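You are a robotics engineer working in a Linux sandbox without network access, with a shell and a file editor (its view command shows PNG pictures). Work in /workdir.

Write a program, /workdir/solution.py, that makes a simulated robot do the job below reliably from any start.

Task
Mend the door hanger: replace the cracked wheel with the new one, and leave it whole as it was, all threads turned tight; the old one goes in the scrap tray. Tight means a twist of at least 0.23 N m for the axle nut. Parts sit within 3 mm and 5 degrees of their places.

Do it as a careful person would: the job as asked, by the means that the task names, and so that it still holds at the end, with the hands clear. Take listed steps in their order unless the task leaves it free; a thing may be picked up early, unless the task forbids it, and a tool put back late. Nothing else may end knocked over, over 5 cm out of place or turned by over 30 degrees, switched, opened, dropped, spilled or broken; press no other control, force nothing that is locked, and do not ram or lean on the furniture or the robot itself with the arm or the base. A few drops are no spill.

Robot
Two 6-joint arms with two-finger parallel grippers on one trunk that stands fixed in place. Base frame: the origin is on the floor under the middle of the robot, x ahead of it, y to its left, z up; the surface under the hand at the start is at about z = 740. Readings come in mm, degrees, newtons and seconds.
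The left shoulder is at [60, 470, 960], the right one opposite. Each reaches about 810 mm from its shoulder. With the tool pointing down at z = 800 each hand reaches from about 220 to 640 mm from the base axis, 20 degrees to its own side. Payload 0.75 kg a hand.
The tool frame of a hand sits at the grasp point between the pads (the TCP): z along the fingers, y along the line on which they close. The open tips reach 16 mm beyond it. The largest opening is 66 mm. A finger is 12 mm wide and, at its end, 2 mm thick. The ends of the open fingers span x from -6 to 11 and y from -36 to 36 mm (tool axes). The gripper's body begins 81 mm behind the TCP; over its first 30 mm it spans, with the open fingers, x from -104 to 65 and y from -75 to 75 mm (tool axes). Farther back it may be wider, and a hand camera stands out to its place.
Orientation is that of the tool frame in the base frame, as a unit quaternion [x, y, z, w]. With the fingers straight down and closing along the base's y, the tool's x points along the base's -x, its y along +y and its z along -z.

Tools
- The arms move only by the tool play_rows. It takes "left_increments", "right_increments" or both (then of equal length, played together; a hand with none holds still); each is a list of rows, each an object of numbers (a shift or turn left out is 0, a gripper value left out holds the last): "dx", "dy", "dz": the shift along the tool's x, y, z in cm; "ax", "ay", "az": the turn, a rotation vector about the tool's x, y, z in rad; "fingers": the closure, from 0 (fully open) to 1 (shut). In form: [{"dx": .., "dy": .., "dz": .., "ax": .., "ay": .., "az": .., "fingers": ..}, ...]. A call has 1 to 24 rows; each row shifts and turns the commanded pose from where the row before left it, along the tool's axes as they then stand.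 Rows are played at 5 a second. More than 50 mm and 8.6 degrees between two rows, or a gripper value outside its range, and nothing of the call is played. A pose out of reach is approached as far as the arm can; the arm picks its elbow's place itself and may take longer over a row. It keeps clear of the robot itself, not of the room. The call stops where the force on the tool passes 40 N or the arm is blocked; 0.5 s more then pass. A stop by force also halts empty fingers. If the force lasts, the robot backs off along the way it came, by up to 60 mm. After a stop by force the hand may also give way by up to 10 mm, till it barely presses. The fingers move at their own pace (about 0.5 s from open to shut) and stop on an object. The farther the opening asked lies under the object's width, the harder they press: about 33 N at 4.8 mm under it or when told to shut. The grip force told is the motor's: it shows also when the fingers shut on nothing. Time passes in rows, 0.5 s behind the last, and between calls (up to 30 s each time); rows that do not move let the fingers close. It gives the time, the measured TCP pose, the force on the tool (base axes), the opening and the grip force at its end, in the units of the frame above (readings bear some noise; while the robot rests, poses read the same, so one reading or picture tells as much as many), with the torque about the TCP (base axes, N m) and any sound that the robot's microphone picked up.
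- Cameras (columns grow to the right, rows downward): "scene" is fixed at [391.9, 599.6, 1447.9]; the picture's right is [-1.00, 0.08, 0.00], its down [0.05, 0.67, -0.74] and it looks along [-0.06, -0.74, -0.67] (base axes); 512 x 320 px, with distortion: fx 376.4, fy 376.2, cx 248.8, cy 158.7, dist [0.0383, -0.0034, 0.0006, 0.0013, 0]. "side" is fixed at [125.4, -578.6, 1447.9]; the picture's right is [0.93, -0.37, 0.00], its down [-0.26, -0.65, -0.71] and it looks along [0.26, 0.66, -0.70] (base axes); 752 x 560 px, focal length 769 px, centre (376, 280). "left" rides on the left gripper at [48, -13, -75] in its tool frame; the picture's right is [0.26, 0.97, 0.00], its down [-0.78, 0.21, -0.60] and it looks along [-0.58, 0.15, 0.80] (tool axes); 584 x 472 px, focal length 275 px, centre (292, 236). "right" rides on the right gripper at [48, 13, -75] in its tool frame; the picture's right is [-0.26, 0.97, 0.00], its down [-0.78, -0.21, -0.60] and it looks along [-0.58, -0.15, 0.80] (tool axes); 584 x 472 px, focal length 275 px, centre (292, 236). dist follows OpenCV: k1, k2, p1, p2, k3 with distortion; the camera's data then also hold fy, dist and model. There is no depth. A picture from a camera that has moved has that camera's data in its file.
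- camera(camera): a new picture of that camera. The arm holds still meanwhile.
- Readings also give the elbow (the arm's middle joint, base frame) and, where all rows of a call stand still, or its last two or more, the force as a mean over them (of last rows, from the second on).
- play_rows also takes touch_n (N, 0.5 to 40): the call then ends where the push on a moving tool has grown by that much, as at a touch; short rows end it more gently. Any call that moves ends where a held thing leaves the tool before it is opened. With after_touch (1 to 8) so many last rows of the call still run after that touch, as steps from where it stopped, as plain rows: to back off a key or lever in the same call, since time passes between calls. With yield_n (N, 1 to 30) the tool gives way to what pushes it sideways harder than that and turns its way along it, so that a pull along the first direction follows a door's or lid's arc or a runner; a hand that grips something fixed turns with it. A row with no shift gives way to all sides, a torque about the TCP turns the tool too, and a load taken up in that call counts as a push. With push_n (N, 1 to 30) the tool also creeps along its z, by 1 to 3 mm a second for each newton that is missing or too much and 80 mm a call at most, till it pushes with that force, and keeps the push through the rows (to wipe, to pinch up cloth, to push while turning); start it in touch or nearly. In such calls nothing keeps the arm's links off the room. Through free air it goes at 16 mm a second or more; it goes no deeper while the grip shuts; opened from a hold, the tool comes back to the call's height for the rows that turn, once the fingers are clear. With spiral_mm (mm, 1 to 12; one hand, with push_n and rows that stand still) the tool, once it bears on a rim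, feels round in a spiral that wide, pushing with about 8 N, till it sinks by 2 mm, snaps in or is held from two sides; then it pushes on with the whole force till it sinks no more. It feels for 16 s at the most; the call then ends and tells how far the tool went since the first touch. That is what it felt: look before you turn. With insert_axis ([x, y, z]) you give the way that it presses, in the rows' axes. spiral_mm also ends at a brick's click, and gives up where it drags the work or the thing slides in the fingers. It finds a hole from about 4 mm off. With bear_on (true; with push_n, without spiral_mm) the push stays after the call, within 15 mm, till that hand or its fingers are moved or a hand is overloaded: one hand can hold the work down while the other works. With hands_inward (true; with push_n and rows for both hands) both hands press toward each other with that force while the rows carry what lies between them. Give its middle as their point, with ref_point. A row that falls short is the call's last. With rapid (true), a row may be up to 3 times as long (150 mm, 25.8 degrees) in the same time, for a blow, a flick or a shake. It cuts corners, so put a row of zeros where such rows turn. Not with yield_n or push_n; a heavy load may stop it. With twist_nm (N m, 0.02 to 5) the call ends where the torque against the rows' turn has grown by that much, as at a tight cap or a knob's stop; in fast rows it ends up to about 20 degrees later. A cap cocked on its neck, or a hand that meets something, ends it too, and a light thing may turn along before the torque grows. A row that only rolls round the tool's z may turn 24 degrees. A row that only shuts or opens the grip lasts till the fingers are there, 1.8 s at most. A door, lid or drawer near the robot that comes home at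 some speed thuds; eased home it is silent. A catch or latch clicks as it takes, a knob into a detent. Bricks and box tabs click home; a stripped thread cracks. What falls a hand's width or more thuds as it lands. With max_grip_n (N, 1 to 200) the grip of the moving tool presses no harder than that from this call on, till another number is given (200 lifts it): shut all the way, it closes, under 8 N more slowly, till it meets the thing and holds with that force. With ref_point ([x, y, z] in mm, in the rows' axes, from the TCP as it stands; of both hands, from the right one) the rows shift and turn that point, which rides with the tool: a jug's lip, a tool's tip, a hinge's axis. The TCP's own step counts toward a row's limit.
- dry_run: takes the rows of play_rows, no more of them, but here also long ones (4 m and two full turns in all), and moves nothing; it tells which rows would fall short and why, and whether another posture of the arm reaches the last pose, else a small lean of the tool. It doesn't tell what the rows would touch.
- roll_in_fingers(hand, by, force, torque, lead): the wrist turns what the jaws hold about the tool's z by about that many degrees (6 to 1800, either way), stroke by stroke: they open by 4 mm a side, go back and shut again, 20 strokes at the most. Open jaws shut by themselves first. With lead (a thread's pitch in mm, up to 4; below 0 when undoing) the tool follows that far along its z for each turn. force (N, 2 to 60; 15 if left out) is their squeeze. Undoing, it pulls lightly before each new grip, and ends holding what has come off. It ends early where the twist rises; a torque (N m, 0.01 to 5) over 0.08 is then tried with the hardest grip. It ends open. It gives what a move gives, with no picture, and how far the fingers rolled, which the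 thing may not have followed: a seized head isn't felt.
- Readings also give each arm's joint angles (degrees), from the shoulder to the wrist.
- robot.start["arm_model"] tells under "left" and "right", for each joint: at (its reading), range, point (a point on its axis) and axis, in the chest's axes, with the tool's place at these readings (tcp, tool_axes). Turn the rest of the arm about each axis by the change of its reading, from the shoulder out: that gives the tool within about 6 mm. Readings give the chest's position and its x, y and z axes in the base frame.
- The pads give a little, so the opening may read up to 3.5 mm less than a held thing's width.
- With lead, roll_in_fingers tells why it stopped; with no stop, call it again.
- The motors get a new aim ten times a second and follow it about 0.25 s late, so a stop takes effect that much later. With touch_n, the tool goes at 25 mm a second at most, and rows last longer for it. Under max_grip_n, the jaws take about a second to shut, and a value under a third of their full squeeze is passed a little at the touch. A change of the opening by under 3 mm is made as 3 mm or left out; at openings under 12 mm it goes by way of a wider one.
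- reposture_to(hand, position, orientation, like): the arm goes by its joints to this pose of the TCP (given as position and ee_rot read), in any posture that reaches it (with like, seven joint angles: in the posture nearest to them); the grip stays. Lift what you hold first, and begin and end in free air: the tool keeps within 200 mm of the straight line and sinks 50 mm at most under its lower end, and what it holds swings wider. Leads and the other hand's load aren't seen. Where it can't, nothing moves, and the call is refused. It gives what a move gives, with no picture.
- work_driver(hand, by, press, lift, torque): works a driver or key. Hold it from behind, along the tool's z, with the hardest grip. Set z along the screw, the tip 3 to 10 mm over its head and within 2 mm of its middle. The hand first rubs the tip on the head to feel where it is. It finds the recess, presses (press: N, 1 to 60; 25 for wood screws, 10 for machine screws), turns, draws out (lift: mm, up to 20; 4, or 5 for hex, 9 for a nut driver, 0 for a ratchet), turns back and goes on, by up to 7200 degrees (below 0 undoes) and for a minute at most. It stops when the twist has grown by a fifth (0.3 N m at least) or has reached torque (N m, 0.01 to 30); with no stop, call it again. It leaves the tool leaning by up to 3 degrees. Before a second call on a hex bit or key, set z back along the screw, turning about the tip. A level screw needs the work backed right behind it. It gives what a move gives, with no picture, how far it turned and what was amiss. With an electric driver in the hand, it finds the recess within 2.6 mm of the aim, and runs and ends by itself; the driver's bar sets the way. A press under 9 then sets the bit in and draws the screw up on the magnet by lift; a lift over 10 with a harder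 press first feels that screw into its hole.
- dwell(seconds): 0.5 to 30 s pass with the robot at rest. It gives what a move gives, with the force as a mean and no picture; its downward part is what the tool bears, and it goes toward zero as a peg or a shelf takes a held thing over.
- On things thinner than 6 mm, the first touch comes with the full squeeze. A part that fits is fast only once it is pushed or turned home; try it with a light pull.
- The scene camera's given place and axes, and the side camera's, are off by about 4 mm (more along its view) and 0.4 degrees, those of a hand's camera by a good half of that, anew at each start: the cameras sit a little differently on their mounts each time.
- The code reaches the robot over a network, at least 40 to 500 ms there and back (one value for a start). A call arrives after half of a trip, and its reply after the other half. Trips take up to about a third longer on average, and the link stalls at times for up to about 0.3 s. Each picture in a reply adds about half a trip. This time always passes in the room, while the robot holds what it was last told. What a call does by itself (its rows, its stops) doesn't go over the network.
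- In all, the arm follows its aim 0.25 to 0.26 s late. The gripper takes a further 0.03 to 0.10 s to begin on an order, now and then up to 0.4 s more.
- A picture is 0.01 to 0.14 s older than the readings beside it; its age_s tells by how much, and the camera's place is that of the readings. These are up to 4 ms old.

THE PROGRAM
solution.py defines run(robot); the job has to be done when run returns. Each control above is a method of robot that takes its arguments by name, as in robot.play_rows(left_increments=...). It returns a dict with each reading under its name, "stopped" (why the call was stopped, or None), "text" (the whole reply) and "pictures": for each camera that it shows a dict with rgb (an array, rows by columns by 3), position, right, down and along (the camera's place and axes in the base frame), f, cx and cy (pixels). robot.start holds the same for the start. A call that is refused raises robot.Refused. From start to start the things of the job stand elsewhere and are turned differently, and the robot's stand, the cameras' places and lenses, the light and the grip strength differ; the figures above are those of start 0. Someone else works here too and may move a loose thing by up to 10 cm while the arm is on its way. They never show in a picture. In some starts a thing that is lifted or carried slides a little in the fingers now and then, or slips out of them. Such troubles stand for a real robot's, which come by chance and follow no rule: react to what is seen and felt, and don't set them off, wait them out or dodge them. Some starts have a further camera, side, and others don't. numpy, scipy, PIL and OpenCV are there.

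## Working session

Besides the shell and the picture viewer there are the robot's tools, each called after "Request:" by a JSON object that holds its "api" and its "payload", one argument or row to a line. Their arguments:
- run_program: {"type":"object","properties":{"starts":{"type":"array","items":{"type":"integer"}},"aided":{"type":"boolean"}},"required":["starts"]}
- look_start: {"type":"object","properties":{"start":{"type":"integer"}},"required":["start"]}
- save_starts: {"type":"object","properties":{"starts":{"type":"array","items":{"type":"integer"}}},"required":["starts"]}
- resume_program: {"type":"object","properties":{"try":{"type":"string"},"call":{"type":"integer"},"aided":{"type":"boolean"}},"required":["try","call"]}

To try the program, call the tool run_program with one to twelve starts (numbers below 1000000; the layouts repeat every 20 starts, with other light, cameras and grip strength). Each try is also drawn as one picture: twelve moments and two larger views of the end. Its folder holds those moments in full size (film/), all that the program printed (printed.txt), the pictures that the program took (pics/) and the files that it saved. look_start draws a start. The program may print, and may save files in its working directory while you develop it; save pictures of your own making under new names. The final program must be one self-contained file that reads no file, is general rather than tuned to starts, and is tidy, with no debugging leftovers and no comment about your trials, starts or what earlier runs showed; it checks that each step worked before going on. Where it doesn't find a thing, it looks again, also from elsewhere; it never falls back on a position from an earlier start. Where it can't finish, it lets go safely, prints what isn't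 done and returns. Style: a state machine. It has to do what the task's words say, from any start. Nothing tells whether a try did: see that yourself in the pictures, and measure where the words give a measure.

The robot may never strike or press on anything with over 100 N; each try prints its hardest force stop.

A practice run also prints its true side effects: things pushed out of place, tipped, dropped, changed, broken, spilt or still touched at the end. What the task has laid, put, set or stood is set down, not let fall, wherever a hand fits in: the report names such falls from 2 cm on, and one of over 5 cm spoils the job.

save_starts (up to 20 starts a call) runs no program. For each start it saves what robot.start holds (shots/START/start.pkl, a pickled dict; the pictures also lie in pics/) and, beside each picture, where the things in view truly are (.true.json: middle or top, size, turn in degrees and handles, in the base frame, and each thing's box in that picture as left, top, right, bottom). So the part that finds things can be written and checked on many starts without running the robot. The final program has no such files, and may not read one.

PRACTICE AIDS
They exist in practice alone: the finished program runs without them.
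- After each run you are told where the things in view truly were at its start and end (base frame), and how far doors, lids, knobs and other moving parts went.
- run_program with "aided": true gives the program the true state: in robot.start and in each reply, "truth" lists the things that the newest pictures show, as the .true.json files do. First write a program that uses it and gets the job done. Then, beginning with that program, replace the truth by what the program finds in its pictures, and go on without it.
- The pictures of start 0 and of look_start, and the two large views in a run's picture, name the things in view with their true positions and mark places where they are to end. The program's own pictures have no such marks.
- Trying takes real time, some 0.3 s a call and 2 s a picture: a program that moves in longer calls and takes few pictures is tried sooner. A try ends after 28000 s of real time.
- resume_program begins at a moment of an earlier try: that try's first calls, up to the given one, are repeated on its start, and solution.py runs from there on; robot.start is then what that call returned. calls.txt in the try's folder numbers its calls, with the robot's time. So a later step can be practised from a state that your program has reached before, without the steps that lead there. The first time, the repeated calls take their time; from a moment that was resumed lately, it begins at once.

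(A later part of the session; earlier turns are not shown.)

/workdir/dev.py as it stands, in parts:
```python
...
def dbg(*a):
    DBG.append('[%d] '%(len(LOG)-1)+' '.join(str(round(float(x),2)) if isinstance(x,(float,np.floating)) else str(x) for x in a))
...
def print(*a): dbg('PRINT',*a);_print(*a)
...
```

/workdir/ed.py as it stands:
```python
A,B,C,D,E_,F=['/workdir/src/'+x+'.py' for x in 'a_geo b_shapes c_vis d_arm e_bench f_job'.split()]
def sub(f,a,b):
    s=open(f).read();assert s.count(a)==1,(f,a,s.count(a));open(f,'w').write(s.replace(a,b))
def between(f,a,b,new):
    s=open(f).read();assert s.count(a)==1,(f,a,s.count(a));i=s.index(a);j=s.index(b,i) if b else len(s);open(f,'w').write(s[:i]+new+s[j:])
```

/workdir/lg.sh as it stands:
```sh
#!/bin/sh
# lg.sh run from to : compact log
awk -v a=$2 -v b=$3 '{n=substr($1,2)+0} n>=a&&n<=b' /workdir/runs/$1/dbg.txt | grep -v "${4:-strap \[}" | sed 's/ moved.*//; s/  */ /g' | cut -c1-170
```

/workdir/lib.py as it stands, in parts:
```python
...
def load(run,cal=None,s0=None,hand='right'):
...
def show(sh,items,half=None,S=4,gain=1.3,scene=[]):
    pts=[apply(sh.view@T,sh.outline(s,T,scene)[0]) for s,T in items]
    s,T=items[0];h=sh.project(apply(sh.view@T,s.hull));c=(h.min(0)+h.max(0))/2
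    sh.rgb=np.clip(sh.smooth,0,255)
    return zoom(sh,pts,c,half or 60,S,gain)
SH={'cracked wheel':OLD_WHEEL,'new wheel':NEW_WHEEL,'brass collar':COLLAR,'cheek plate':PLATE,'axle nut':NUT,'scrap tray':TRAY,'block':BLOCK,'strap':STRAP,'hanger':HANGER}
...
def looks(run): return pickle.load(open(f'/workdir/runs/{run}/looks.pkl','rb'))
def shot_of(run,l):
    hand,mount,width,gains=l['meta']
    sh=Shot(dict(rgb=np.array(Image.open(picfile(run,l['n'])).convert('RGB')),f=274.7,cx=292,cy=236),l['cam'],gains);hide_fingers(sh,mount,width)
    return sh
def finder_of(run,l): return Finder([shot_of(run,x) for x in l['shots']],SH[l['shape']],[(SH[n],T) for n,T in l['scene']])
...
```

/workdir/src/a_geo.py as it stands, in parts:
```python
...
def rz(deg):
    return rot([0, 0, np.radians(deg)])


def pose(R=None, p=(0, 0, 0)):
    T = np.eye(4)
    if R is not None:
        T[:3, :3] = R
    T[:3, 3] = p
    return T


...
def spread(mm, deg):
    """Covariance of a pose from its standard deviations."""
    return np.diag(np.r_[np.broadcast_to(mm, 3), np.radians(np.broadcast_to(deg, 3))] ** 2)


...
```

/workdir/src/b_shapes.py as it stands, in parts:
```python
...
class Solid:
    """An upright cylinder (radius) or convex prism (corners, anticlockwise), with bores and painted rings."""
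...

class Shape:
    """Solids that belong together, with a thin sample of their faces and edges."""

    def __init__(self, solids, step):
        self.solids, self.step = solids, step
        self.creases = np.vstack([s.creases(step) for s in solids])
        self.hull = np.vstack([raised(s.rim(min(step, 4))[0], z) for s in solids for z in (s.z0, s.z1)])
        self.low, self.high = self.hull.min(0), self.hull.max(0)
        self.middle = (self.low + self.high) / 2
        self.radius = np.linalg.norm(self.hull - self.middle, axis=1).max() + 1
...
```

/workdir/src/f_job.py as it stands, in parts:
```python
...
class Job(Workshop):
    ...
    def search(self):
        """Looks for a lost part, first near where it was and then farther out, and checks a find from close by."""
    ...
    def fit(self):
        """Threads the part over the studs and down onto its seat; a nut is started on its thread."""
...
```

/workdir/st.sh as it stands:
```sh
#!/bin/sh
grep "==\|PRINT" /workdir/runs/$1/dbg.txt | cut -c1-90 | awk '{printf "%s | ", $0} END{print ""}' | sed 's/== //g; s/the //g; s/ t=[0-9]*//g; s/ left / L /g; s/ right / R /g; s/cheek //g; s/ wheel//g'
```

```bash
cd /workdir; cat > t29.py <<'E'
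import glob,re,numpy as np,sys
np.set_printoptions(precision=2,suppress=True)
M=[]
for f in sorted(sum([glob.glob(f'/workdir/runs/{p}*/dbg.txt') for p in sys.argv[1:]],[])):
    L=open(f).read().split('\n')
    for i,l in enumerate(L):
        if '== fit' in l and 'nut' in l:
            j=next(k for k in range(i+1,len(L)) if '==' in L[k] or 'calls' in L[k])
            g=[x for x in L[i:j] if '   go ' in x]
            if 'confirm' not in L[j]: continue
            m=np.array(re.search(r'miss \[(.*?)\]',g[-1]).group(1).split(),float);M.append(m[:3])
            t=next(x for x in L[j:] if 'track' in x)
            if np.hypot(*m[:2])>1.3 or m[2]<-5.2 or m[2]>-2: print(f.split('/')[3],l.split()[0],m[:3],re.sub(' +',' ',t[t.index('share'):])[:100])
M=np.array(M);print(len(M),np.quantile(np.hypot(*M[:,:2].T),[.5,.9]),np.quantile(M[:,2],[.05,.5,.95]))
E
python3 t29.py 028 029 030 032
```

```text
028_start0 [440] [-1.36  0.03 -6.3 ] share 0.86 merit 0.9 [ 1.22 -63.91 94.57] tilt 0.37 yaw -99.96 ERR [-0.78 0.09 0.57] 0
028_start12 [506] [-2.16 -0.29 -5.81] share 0.88 merit 0.87 [ 0.8 -64.28 94.9 ] tilt 0.53 yaw -39.2 ERR [-0.2 -0.28 0.9 ] 0
028_start14 [423] [-1.05 -1.04 -3.74] share 0.73 merit 0.82 [ 0. -0.73 95.17] tilt 0.41 yaw -100.03 ERR [ 0. -0.73 1.17] 0
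028_start14 [516] [-1.78 -0.29 -3.4 ] share 0.8 merit 0.89 [ -0.11 -64.08 94.98] tilt 0.46 yaw -100.27 ERR [-0.11 -0.08 0.98] 0
028_start6 [433] [-1.53 -0.98 -3.4 ] share 0.83 merit 0.88 [ -0.61 -64.77 94.72] tilt 0.29 yaw -160.17 ERR [-0.61 -0.77 0.72] 0
028_start8 [428] [-2.1   0.28 -3.23] share 0.81 merit 0.89 [ 1.31 -63.86 95.02] tilt 0.31 yaw -99.87 ERR [0.31 0.14 1.02] 0
028_start9 [560] [-1.56 -0.28 -3.28] share 0.8 merit 0.88 [ 0.68 -64.06 95.4 ] tilt 0.84 yaw -160.05 ERR [-0.32 -0.06 1.4 ] 0
029_start16 [480] [-1.57 -0.37 -3.23] share 0.97 merit 0.91 [ 1.99 -63.5 94.55] tilt 0.4 yaw 80.45 ERR [-0.01 0.5 0.55] 0
029_start18 [528] [-2.26 -0.73 -4.24] share 0.9 merit 0.84 [ 0.61 -63.12 95.2 ] tilt 0.42 yaw 139.82 ERR [-0.39 -0.12 1.2 ] 0
029_start19 [480] [-1.35  0.06 -4.5 ] share 0.83 merit 0.85 [ 1.19 -63.95 94.97] tilt 1.05 yaw -159.25 ERR [-0.81 0.05 0.97] 0
030_start100 [419] [-1.81  0.15 -3.33] share 0.91 merit 0.77 [ -0.24 -64.63 94.88] tilt 0.29 yaw -40.45 ERR [-1.24 -0.63 0.88] 0
030_start101 [402] [-1.3  -0.58 -2.91] share 0.91 merit 0.69 [-0.07 0.17 94.67] tilt 0.41 yaw 19.8 ERR [-0.07 0.17 0.67] 0
030_start105 [452] [-2.8  -0.35 -6.54] share 0.84 merit 0.89 [ 1.25 -64.55 95.21] tilt 0.61 yaw -99.99 ERR [ 0.25 -0.55 1.21] 0
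030_start106 [574] [-1.74 -0.41 -4.91] share 0.85 merit 0.85 [ -0.33 -63.99 94.77] tilt 0.4 yaw -99.96 ERR [-0.33 0.01 0.77] 0
030_start108 [370] [ 1.5  -0.37 -3.42] share 0.87 merit 0.71 [ 0.42 -0.43 94.88] tilt 0.2 yaw -99.12 ERR [-0.58 -0.43 0.88] 0
030_start109 [378] [-1.28 -1.01 -4.17] share 1.0 merit 0.79 [ 0.34 0.68 93.92] tilt 0.37 yaw 139.63 ERR [-0.66 0.68 -0.08] 0
030_start109 [490] [-1.39 -0.42 -3.38] share 0.85 merit 0.85 [ 1.58 -63.45 94.39] tilt 0.54 yaw 80.15 ERR [-0.42 0.55 0.39] 0
030_start112 [540] [-2.3  -0.4  -3.24] share 0.78 merit 0.88 [ 0.32 -64.3 95.11] tilt 0.29 yaw -100.62 ERR [ 0.32 -0.3 1.11] 0
030_start114 [498] [-1.89 -0.76 -6.56] share 0.81 merit 0.86 [ 0.44 -64.34 95.16] tilt 0.33 yaw 79.42 ERR [ 0.44 -0.34 1.16] 0
032_start107 [321] [-0.66 -0.53 -6.05] share 0.77 merit 0.87 [ 0.44 -0.04 95.16] tilt 0.48 yaw -159.56 ERR [ 0.44 -0.04 1.16] 0
032_start113 [513] [-2.32  0.83 -3.89] share 0.97 merit 0.72 [ 0.77 -65.12 95.11] tilt 0.77 yaw -39.91 ERR [-0.23 -1.12 1.11] 0
032_start116 [558] [-2.61 -0.08 -5.69] share 0.82 merit 0.88 [ 1.07 -63.68 94.89] tilt 0.36 yaw -100.5 ERR [0.07 0.32 0.89] 0
032_start117 [364] [-2.56 -2.21 -9.33] share 0.28 merit -0.11 [ 0.21 0.64 96.1 ] tilt 0.42 yaw -36.96 ERR [-10.79 -9.36 5.1 ] 90
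032_start118 [506] [-1.9  -0.47 -3.09] share 0.86 merit 0.84 [ 0.28 -64. 95.02] tilt 1.02 yaw -160.49 ERR [-0.72 -1. 1.02] 0
032_start133 [472] [-1.64 -0.27 -3.52] share 0.89 merit 0.91 [ 0.22 -0.39 95.07] tilt 0.8 yaw 19.56 ERR [ 1.22 -0.39 1.07] 0
032_start133 [625] [-2.09  1.25 -3.72] share 0.96 merit 0.75 [ -0.62 -64.34 94.53] tilt 0.3 yaw 140.06 ERR [-0.62 -0.34 0.53] 0
67 [1.13 2.24] [-6.22 -3.41 -3.02]
```

```bash
cd /workdir; for r in 113 133 104; do echo "## $r"; grep -n "== screw\|== fit.*nut\|PRINT Setback" runs/032_start$r/dbg.txt | cut -d: -f2- | cut -c1-70 | tr '\n' '|'; echo; awk '/torque grew/{f=1} /== confirm/{if(f)printf "\n";f=0} f&&/roll/{printf "%s:%.0f/%s/%s ",$1,$5,$7,$9}' runs/032_start$r/dbg.txt; done
```

```text
## 113
[121] PRINT Setback in unscrew: stopped in row 10 (right hand): the fo|[406] == fit the axle nut seat left t=1054|[415] == screw the axle nut seat left t=1077|[513] == fit the post's nut seat right t=1289|[521] == screw the post's nut seat right t=1309|
[466]:-52/0.08/16.0 [471]:-53/0.18/16.0 [472]:-55/0.22/16.0 [473]:-58/0.29/16.0 [474]:-60/0.35/16.0 [475]:-62/0.37/16.2 [481]:-63/0.41/16.4 
[587]:-5/0.02/16.0 [591]:-5/0.34/16.2 [592]:-8/0.21/16.4 [593]:-10/0.36/16.4 [594]:-13/0.36/16.6 [595]:-15/0.32/16.6 [599]:-13/0.42/16.6 
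## 133
[212] PRINT Setback in carry: stopped in row 8 (left hand): the held t|[264] PRINT Setback in search: the cheek plate is not to be seen|[472] == fit the axle nut seat left t=1447|[480] == screw the axle nut seat left t=1470|[530] PRINT Setback in screw: stopped in row 7 (left hand): the held t|[530] == screw the axle nut seat left t=1589|[625] == fit the post's nut seat right t=1750|[636] == screw the post's nut seat right t=1776|[895] PRINT Setback in carry: stopped in row 4 (left hand): the held t|
[542]:115/0.0/16.3 [549]:114/0.38/16.3 [550]:111/0.35/16.6 [551]:109/0.32/16.6 [552]:106/0.33/17.0 [553]:103/0.3/17.0 [557]:110/0.25/16.6 [558]:108/0.31/16.6 [559]:105/0.28/16.6 [560]:103/0.33/16.6 [561]:100/0.32/16.6 [571]:102/0.32/16.3 [572]:100/0.39/16.3 [573]:97/0.35/16.6 [574]:95/0.38/17.0 [575]:93/0.32/17.0 [585]:99/0.36/16.6 [586]:96/0.23/17.0 [587]:94/0.35/17.0 [588]:92/0.36/17.3 
[698]:-19/0.05/16.3 [702]:-20/0.33/16.3 [703]:-22/0.36/16.3 [704]:-24/0.45/16.6 
## 104
[397] == fit the axle nut seat right t=1179|[412] == screw the axle nut seat right t=1216|[513] == fit the post's nut seat right t=1462|[521] == screw the post's nut seat right t=1484|
[475]:7/0.07/16.1 [484]:6/0.2/16.1 [485]:4/0.31/16.2 [486]:1/0.35/16.2 [487]:-1/0.35/16.4 [488]:-4/0.35/16.7 [493]:-0/0.37/16.2 [494]:-3/0.47/16.2 
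[581]:-10/0.06/16.2 [592]:-11/0.36/16.4 [593]:-13/0.4/16.7 
```

```bash
cd /workdir; ./st.sh 032_start133 | sed 's/.*\[636\] screw/[636] screw/' | cut -c1-1500; ./lg.sh 032_start133 705 735 | grep -v "learn\|   go\| go \|settled"; ./lg.sh 032_start133 524 531;  ./lg.sh 032_start113 116 122
```

```text
[636] screw post's nut seat R | [705] confirm post's nut seat R | [708] inspect None seat R | [714] pick cracked tray L | [723] carry cracked tray L | [726] set_down cracked tray L | [729] confirm cracked tray L | [733] pick cracked tray L | [742] carry cracked tray L | [747] set_down cracked tray L | [750] confirm cracked tray L | [753] pick cracked tray L | [764] carry cracked tray L | [767] set_down cracked tray L | [770] confirm cracked tray L | [773] pick cracked tray L | [786] carry cracked tray L | [789] set_down cracked tray L | [792] confirm cracked tray L | [795] pick cracked tray L | [802] carry cracked tray L | [805] set_down cracked tray L | [808] confirm cracked tray L | [811] pick cracked tray L | [820] carry cracked tray L | [823] set_down cracked tray L | [826] confirm cracked tray L | [830] pick cracked tray L | [839] carry cracked tray L | [842] set_down cracked tray L | [845] confirm cracked tray L | [848] pick cracked tray L | [858] carry cracked tray L | [861] set_down cracked tray L | [864] confirm cracked tray L | [867] pick cracked tray L | [876] carry cracked tray L | [879] set_down cracked tray L | [882] confirm cracked tray L | [885] pick cracked tray L | [893] carry cracked tray L | [895] PRINT Setback in carry: stopped in row 4 (left hand): held thing L tool;  | [895] recover cracked tray L | [895] search cracked tray L | [903] pick cracked tray L | [911] carry cracked tray L | [914] set_down cracked tray L | [917] confirm cracked tray L | [920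] 
[705] grip 27.3 27.5 0.0
[705] == confirm the post's nut seat right t=1912
[707] fly right [ -0.41 -64.14 145.81] yaw 25.28 lean 5.09 slack 1.04 at [ 0.14 -64.07 147.8 ]
[708] track axle nut pic [92] share 0.9 merit 0.86 [ -1.69 -64.62 87.58] tilt 0.5 yaw 30.45 ERR [ 0.31 -0.62 1.58] 0
[708] == inspect None seat right t=1915
[710] fly right [-156.53 -431.82 308.92] yaw 0.52 lean 0.0 slack 218.18 at [-158.76 -433.88 311.78]
[711] fly left [-120.34 277.51 89.97] yaw -0.0 lean 0.0 slack 277.47 at [-119.94 278.45 89.64]
[712] track scrap tray pic [93] share 0.35 merit 0.1 [-122.16 277.89 -0.11] tilt 0.43 yaw 89.05 ERR [ 4.88 4.98 -0.61] 0
[712] track scrap tray pic [93] share 0.43 merit 0.26 [-121.8 277.56 -5.58] tilt 5.15 yaw 88.43 ERR [ 4.43 5.49 -6.13] 0
[712] track cracked wheel pic [93] share 0.99 merit 0.83 [-119.94 273.9 15.41] tilt 0.12 yaw 3.08 ERR [ 0.09 -0.1 0.41] 0
[713] fly left [-12.66 -19.18 166.3 ] yaw -0.63 lean 12.0 slack 40.72 at [-12.41 -20.15 163.57]
[714] track cheek plate pic [94] share 0.98 merit 0.54 [ -1.61 -32.8 78.1 ] tilt 0.95 yaw -1.03 ERR [0.39 0.2 0.2 ] 180
[714] track axle nut pic [94] share 0.97 merit 0.69 [-1.43 -0.52 87.4 ] tilt 0.58 yaw 55.51 ERR [-0.43 -0.52 1.4 ] 0
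[714] track axle nut pic [94] share 0.96 merit 0.74 [ -2.09 -63.97 87.45] tilt 0.72 yaw 30.48 ERR [-0.09 0.03 1.45] 0
[714] == pick the cracked wheel tray left t=1928
[714] grasp tray 8.39 ('left', array([-117.02, 272.41, 24.92]), -27, 0) 0.4s
[714] grasp bench 4.54 ('left', array([-117.02, 272.41, 21.92]), -27, 0) 0.4s
[715] fly left [-117.02 272.41 69.92] yaw -26.92 lean 0.12 slack 276.11 at [-116.02 271.53 78.89]
[716] track cracked wheel pic [95] share 0.99 merit 0.83 [-120.08 273.66 15.51] tilt 0.04 yaw 2.2 ERR [-0.05 -0.34 0.51] 0
[716] grasp tray 8.25 ('left', array([-117.16, 272.12, 25.01]), -28, 0) 0.3s
[716] grasp bench 4.45 ('left', array([-117.16, 272.12, 22.01]), -28, 0) 0.3s
[722] grip 0 55.0 27.4
[723] == carry the cracked wheel tray left t=1943
[725] fly left [-119.52 276.26 44.1 ] yaw -29.83 lean 0.07 slack 282.02 at [-120.27 276.03 92.46]
[726] track cracked wheel pic [96] share 0.97 merit 0.69 [-122.96 277.55 83.71] tilt 0.22 yaw 0.1 ERR [ 0.08 -0.45 0.71] 0
[726] track scrap tray pic [96] share 0.37 merit 0.24 [-122.58 276.14 -5.7 ] tilt 5.32 yaw 88.14 ERR [ 3.56 4.05 -6.26] 0
[726] == set_down the cracked wheel tray left t=1949
[729] grip 66.0 65.9 0.1
[729] == confirm the cracked wheel tray left t=1955
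[732] fly left [-118.78 274.33 69.27] yaw -29.67 lean 0.43 slack 279.37 at [-118.35 273.94 78.55]
[733] track cracked wheel pic [97] share 0.98 merit 0.83 [-120.97 276.01 15.15] tilt 0.17 yaw 1.8 ERR [0.07 0.01 0.15] 0
[733] == pick the cracked wheel tray left t=1960
[733] grasp tray 7.73 ('left', array([-118.03, 274.46, 24.65]), -28, 0) 0.3s
[734] fly left [-118.03 274.46 69.65] yaw -28.2 lean 0.17 slack 277.12 at [-118.63 274.81 74.72]
[735] track cracked wheel pic [98] share 0.99 merit 0.84 [-121.11 276.03 15.27] tilt 0.15 yaw 0.39 ERR [-0.07 0.03 0.27] 0
[735] grasp tray 7.73 ('left', array([-118.22, 274.41, 24.76]), -30, 0) 0.4s
[524] roll 300.0 twist 131.99 torque 0.04 w 34.2 [ -1.7 -0.71 105.29] F [-17.2 17.3 -0.5]
[526] settled 2 [-0.4 0.43 0.05 0.05 0.25 -0.11]
[527] grip 0 16.0 27.2
[529] STOPPED stopped in row 7 (left hand): the held thing left the tool; the commanded pose is now the measured one
[530] PRINT Setback in screw: stopped in row 7 (left hand): the held thing left the tool; the commanded pose is now the measured one
[530] == recover the axle nut seat left t=1589
[530] == screw the axle nut seat left t=1589
[531] go [ 8.2 7.32 122.87] miss [ 0.15 -0.25 0.82 0.05 -0.09 -0.07] F [-2.69 2.16 -6.98] w 0.0
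[116] roll 280.18 twist 166.79 torque 0.02 w 16.0 [ -1.82 -64.46 99.07] F [ 0.5 -1.5 3.3]
[117] grip 34.0 34.0 0.0
[119] settled 2 [-1.27 0.01 1.6 0.02 0. 0.28]
[120] STOPPED stopped in row 10 (right hand): the force on the tool passed its limit at 40 N (the readings are from after the stop); the commanded pose is now the measure
[121] PRINT Setback in unscrew: stopped in row 10 (right hand): the force on the tool passed its limit at 40 N (the readings are from after the stop); the commanded pose 
[121] == recover the post's nut bench right t=432
[122] grip 44.0 43.6 0.0
[122] == unscrew the post's nut bench right t=436
```

```bash
cd /workdir; cat > t30.py <<'E'
from lib import *
import json
for f in sorted(glob.glob('shots/1[23]?/pics/000_scene.true.json'))[:20:3]:
    t=json.load(open(f));t=t if isinstance(t,list) else t.get('things',t)
    print([x['size'] for x in t if x['name']=='scrap tray'],end=' ')
print()
ims=[]
for run in sorted(x.split('/')[-1] for x in glob.glob('runs/032*') if '103' not in x):
    o=[(i,l) for i,l in enumerate(looks(run)) if l['shape']=='scrap tray' and l['kind']=='track']
    print(run[-3:],' '.join('%d:%.2f/%.2f'%(i,l['share'],l['merit']) for i,l in o[:6]))
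    if run[-3:] in('133','107','129'):
        for i,l in (o[0],o[min(3,len(o)-1)]):
            F=finder_of(run,l);ims.append(show(F.shots[-1],[(F.shape,l['T'])],half=150,S=2,scene=F.scene)[60:540,40:560])
Image.fromarray(np.vstack([np.hstack(ims[0::2]),np.hstack(ims[1::2])])).save('v/m.png')
E
python3 t30.py
```

```text
[[110.0, 100.0, 28.0]] [[110.0, 100.0, 28.0]] [[110.0, 100.0, 28.0]] [[110.0, 100.0, 28.0]] [[110.0, 100.0, 28.0]] [[110.0, 100.0, 28.0]] [[110.0, 100.0, 28.0]] 
104 12:0.56/0.50 29:0.55/0.14 63:0.51/0.35
107 12:0.49/0.63 29:0.52/0.18 56:0.58/0.47
110 16:0.49/0.50 34:0.58/0.21
113 12:0.54/0.48 30:0.39/0.15 69:0.53/0.28
115 13:0.59/0.55 33:0.59/0.15
116 12:0.58/0.60 31:0.44/0.12 93:0.48/0.34
117 12:0.57/0.48 32:0.47/0.21
118 12:0.54/0.54 32:0.50/0.12 59:0.52/0.34
119 13:0.34/0.69 31:0.52/0.16
129 19:0.52/0.53 36:0.64/0.21 62:0.54/0.40
133 13:0.48/0.54 51:0.48/0.07 88:0.35/0.10 89:0.43/0.26 96:0.37/0.24 100:0.42/0.17
```

View /workdir/v/m.png

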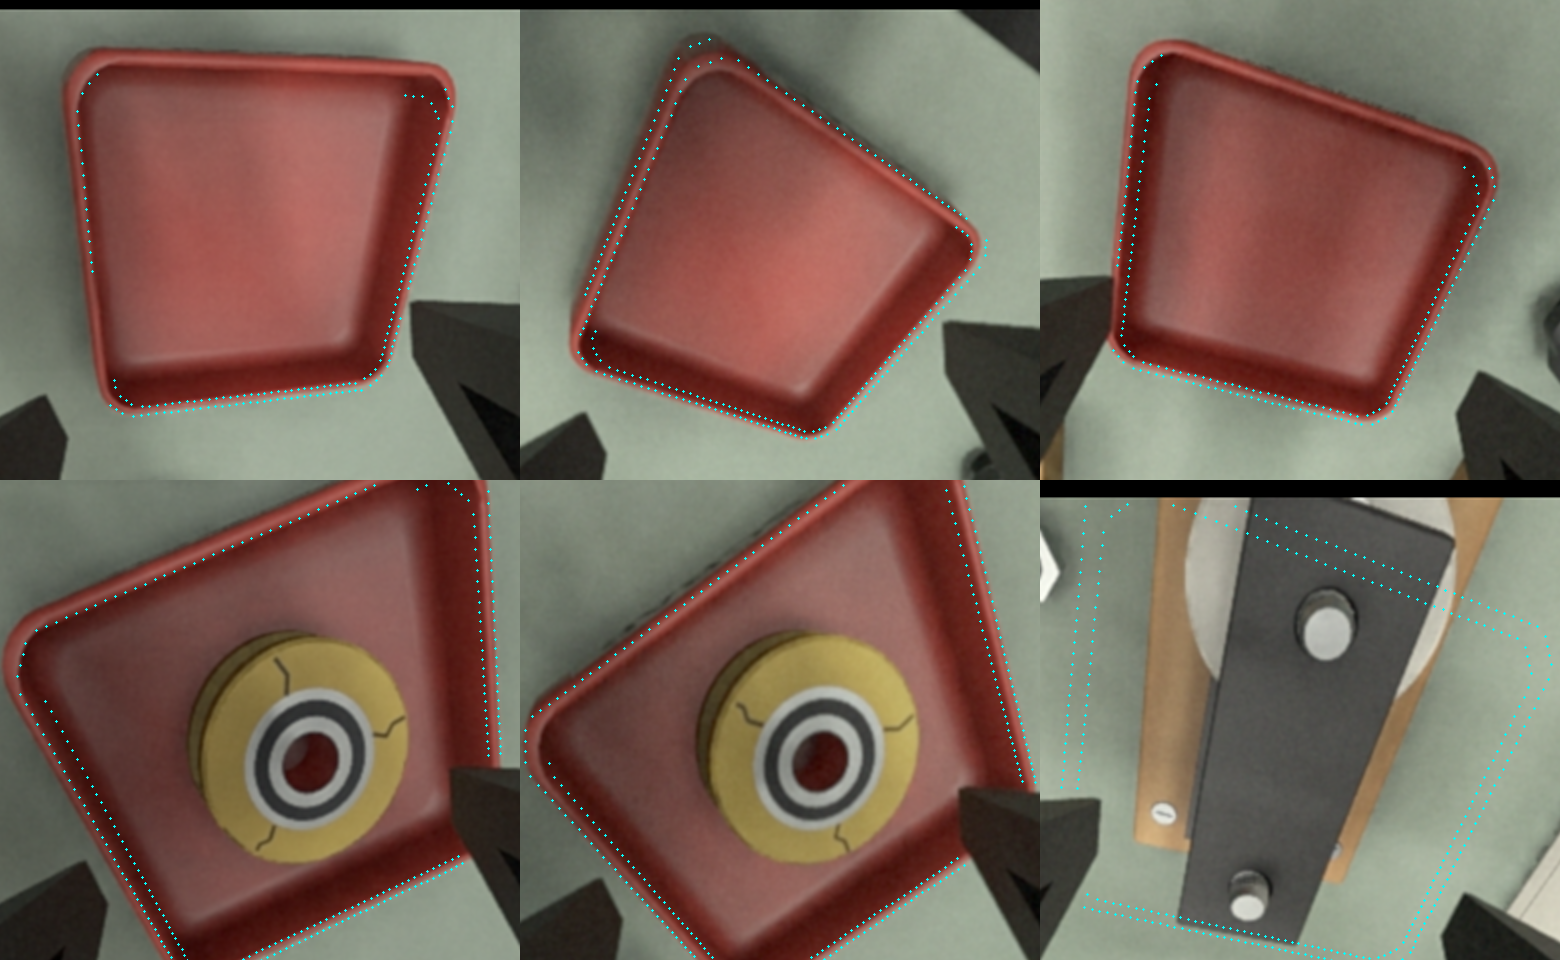

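```bash
cd /workdir; cat > t31.py <<'E'
from lib import *
import multiprocessing as mp
cv2.setNumThreads(1)
D=[]
for run in sorted(x.split('/')[-1] for x in glob.glob('runs/032*')+glob.glob('runs/028*') if x[-3:] not in('103','133','110','117','115','119','t13')):
    A=[t for t in pickle.load(open(f'/workdir/runs/{run}/log.pkl','rb'))[0][2]['truth'] if t['name']=='scrap top'][0]
    for l in [l for l in looks(run) if l['shape']=='scrap tray' and l['kind']=='track'][:3]:
        D.append((shot_of(run,l['shots'][0]),[(SH[n],T) for n,T in l['scene'] if n=='cracked wheel'],pose(rz(A['yaw'] if 'yaw' in A else A['turn']),l['T'][:3,3]*[1,1,0])))
print(len(D),A)
def tray(a,b,r,top,w,z0,k):
    def ring(inset): return np.array([np.array([sx*(a-r),sy*(b-r)])+(r-inset)*np.array([np.cos(t),np.sin(t)]) for i,(sx,sy) in enumerate(((1,1),(-1,1),(-1,-1),(1,-1))) for t in np.radians(90*i+np.array([0,45,90]))])
    o,i=ring(0),ring(w)
    return Shape([Solid('red',0,4,corners=ring(k),rims='b')]+[Solid('red',z0,top,corners=[o[j-1],o[j],i[j],i[j-1]],rims='t') for j in range(12)],14)
def score(p):
    S=tray(*p[1:]);r=[fit([sh],S,sc,T@pose(rz(p[0])),spread((6,6,1),(.5,.5,5)),reaches=(10,5,3,2)) for sh,sc,T in D]
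    s=[x.share for x in r];return p,np.round([np.mean(s),np.min(s),np.mean([x.T[2,3] for x in r])],2)
P=eval(sys.argv[1])
with mp.Pool(2) as pool:
    for x in pool.map(score,P,1): print(*x)
E
time python3 t31.py "[(0,55,50,12,27,3.5,4,1),(90,55,50,12,27,3.5,4,1)]"
```

```text
Traceback (most recent call last):
  File "/workdir/t31.py", line 6, in <module>
    A=[t for t in pickle.load(open(f'/workdir/runs/{run}/log.pkl','rb'))[0][2]['truth'] if t['name']=='scrap top'][0]
      ~~~~~~~~~~~~~~~~~~~~~~~~~~~~~~~~~~~~~~~~~~~~~~~~~~~~~~~~~~~~~~~~~~~~~~~~~~~~~~~~~~~~~~~~~~~~~~~~~~~~~~~~~~~~^^^
IndexError: list index out of range

real	0m0.600s
user	0m0.461s
sys	0m0.041s
```

```bash
cd /workdir; python3 - <<'E'
import pickle
print([t for t in pickle.load(open('/workdir/runs/032_start107/log.pkl','rb'))[0][2]['truth'] if 'scrap' in t['name']])
E
```

```text
[{'name': 'scrap', 'top': [338.0, 113.0, 744.0], 'size': [104.0, 94.0], 'yaw': -107.0}, {'name': 'scrap tray', 'centre': [338.0, 113.0, 754.0], 'size': [110.0, 100.0, 28.0], 'yaw': -107.0, 'tilt': 0, 'foot_top_z': [740.0, 768.0]}]
```

```bash
cd /workdir; sed -i "s/t\['name'\]=='scrap top'/t['name']=='scrap'/; s/print(len(D),A)/print(len(D))/" t31.py; time python3 t31.py "[(0,55,50,12,27,3.5,4,1),(90,55,50,12,27,3.5,4,1)]"
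```

```text
45
(0, 55, 50, 12, 27, 3.5, 4, 1) [0.53 0.37 0.5 ]
(90, 55, 50, 12, 27, 3.5, 4, 1) [ 0.33  0.17 -0.48]
real	0m4.459s
user	0m4.597s
sys	0m0.538s
```

```bash
cd /workdir; python3 - <<'E'
from ed import *
sub(B,'''class Shape:
''','''class Wall(Solid):
    """A prism with a rounded top, of which only the edge over its first side shows clearly."""

    def creases(self, step):
        found = super().creases(step)
        return found[found[:, 3, :2] @ self.normals[0] > 0.99]


class Shape:
''')
E
sed -i "s/\[Solid('red',z0/[Wall('red',z0/" t31.py; python3 t31.py "[(0,55+d,50+d,r,top,3.5,4,k) for d,r,top,k in ((0,12,27,1),(-.5,12,27,1),(-1,12,27,1),(.5,12,27,1),(0,10,27,1),(0,14,27,1),(0,12,28,1),(0,12,27,0),(0,12,27,2),(-.5,12,27.5,0),(-.5,10,27.5,0),(-.5,8,27.5,0))]"
```

```text
45
(0, 55, 50, 12, 27, 3.5, 4, 1) [ 0.84  0.51 -0.  ]
(0, 54.5, 49.5, 12, 27, 3.5, 4, 1) [0.83 0.52 0.81]
(0, 54, 49, 12, 27, 3.5, 4, 1) [0.83 0.56 1.57]
(0, 55.5, 50.5, 12, 27, 3.5, 4, 1) [ 0.86  0.67 -1.  ]
(0, 55, 50, 10, 27, 3.5, 4, 1) [ 0.88  0.64 -0.04]
(0, 55, 50, 14, 27, 3.5, 4, 1) [0.79 0.64 0.05]
(0, 55, 50, 12, 28, 3.5, 4, 1) [ 0.84  0.54 -0.87]
(0, 55, 50, 12, 27, 3.5, 4, 0) [0.81 0.55 0.03]
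(0, 55, 50, 12, 27, 3.5, 4, 2) [ 0.85  0.51 -0.  ]
(0, 54.5, 49.5, 12, 27.5, 3.5, 4, 0) [0.79 0.34 0.57]
(0, 54.5, 49.5, 10, 27.5, 3.5, 4, 0) [0.83 0.34 0.59]
(0, 54.5, 49.5, 8, 27.5, 3.5, 4, 0) [0.8  0.33 0.52]
```

```bash
cd /workdir; for r in 115 119 116; do n=$(grep "== drag the \(new\|collar\)" runs/032_start$r/dbg.txt | tail -1 | cut -d']' -f1 | tr -d '['); ./lg.sh 032_start$r $((n+2)) $((n+11)) 'strap \[\|learn' | cut -c1-140; echo; done
```

```text
[246] fly right [ -44.63 -188.53 82.14] yaw -0.0 lean 0.0 slack 143.86 at [ -44.58 -190.16 81.92]
[247] track new wheel pic [35] share 0.95 merit 0.82 [ -48.27 -188.85 10.59] tilt 0.86 yaw -0.81 ERR [-0.23 0.15 -0.41] 0
[248] go [ -44.82 -188.87 81.87] miss [ 0.35 -0.24 -0.03 -0.1 -0.2 -0.11] F [ 6.97 2.99 -2.35] w 0.0
[249] go [ -44.82 -188.87 45.59] miss [-0.38 0.15 -1.03 -0.09 0.35 -0.19] F [3.3 1.17 3.98] w 0.0
[249] settled 0 [-0.38 0.15 -1.03 -0.09 0.35 -0.19]
[250] go [ -44.82 -188.87 35.59] miss [ 0.58 -0.28 0.97 0.2 -0.3 0.39] F [-10.87 -5.11 3.91] w 0.0
[251] go [ -69.82 -188.87 35.59] miss [ 1.75 2.07 5.21 0.36 -0.63 0.2 ] F [13.97 4.91 -1.41] w 0.0
[251] == search the new wheel seat right t=729
[252] go [ -71.58 -190.94 75.81] miss [-0.19 -0.17 -1.22 -0.21 0.26 -0.21] F [-0.65 -0.65 -8.7 ] w 0.0
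[254] fly right [ -73.27 -188.85 170. ] yaw -140.0 lean 0.0 slack 149.75 at [ -73.45 -187.99 171.65]

[267] track brass collar pic [40] share 0.94 merit 1.09 [ -81.34 -118.44 3.28] tilt 1.26 yaw -9.54 ERR [-0.34 0.56 -0.72] 0
[268] go [ -83.01 -121.34 67.02] miss [ 0.24 1.37 0.52 -0.04 0.04 -0.12] F [-9.2 -7.44 2.63] w 0.0
[269] go [ -83.01 -121.34 31.08] miss [ 0.13 0.57 2.32 0.24 -0.5 0.03] F [1.04 0.37 4.35] w 0.0
[269] settled 0 [ 0.13 0.57 2.32 0.24 -0.5 0.03]
[270] go [ -83.01 -121.34 21.08] miss [ 0.44 -0.98 0.54 0.13 -0.15 -0.25] F [3.51 2.19 4.24] w 0.0
[271] go [ -87.35 -145.96 21.08] miss [ 2.94 1.24 5.76 0.19 -0.2 0.35] F [10.18 10.57 -2.83] w 0.0
[271] == search the collar seat right t=895
[272] go [ -90.29 -147.2 41.09] miss [-1.18 -1.26 -2. -0.29 0.32 -0.1 ] F [-2.37 -1.63 -7.69] w 0.0
[275] fly right [ -85.68 -143.06 170. ] yaw -160.0 lean 0.0 slack 139.93 at [ -85.5 -142.77 172.84]

[269] track brass collar pic [37] share 0.86 merit 1.11 [-76.88 7.23 3.09] tilt 0.14 yaw -8.38 ERR [ 0.12 0.23 -0.91] 0
[270] go [-79.95 6.1 70.04] miss [-0.78 -1.26 -1.27 -0.24 0.17 0.1 ] F [-12.46 -12.18 0.95] w 0.0
[271] go [-79.95 6.1 30.89] miss [ 1.03 0.56 1.31 0.23 -0.29 -0.32] F [0.71 0.77 3.83] w 0.0
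[272] settled 1 [-0.72 -0.38 1.66 -0.08 0.26 0.11]
[273] go [-79.95 6.1 20.89] miss [ 0.77 0.31 0.79 0.17 -0.24 0.11] F [-10.07 -9.87 3.96] w 0.0
[274] STOPPED stopped in row 6 (right hand): the force on the tool passed its limit at 40 N (the readings are from after the stop); the comm
[275] PRINT Setback in drag: stopped in row 6 (right hand): the force on the tool passed its limit at 40 N (the readings are from after the 
[275] == recover the collar seat right t=825
[275] == search the collar seat right t=825
[276] go [-77.37 14.14 42.08] miss [-2.1 -2.99 -6.17 -0.53 0.51 -0.03] F [-0.56 -1.26 -6.73] w 0.0
[277] fly right [-76.88 7.23 170. ] yaw -160.0 lean 0.0 slack 43.55 at [-75.01 5.25 169.84]
```

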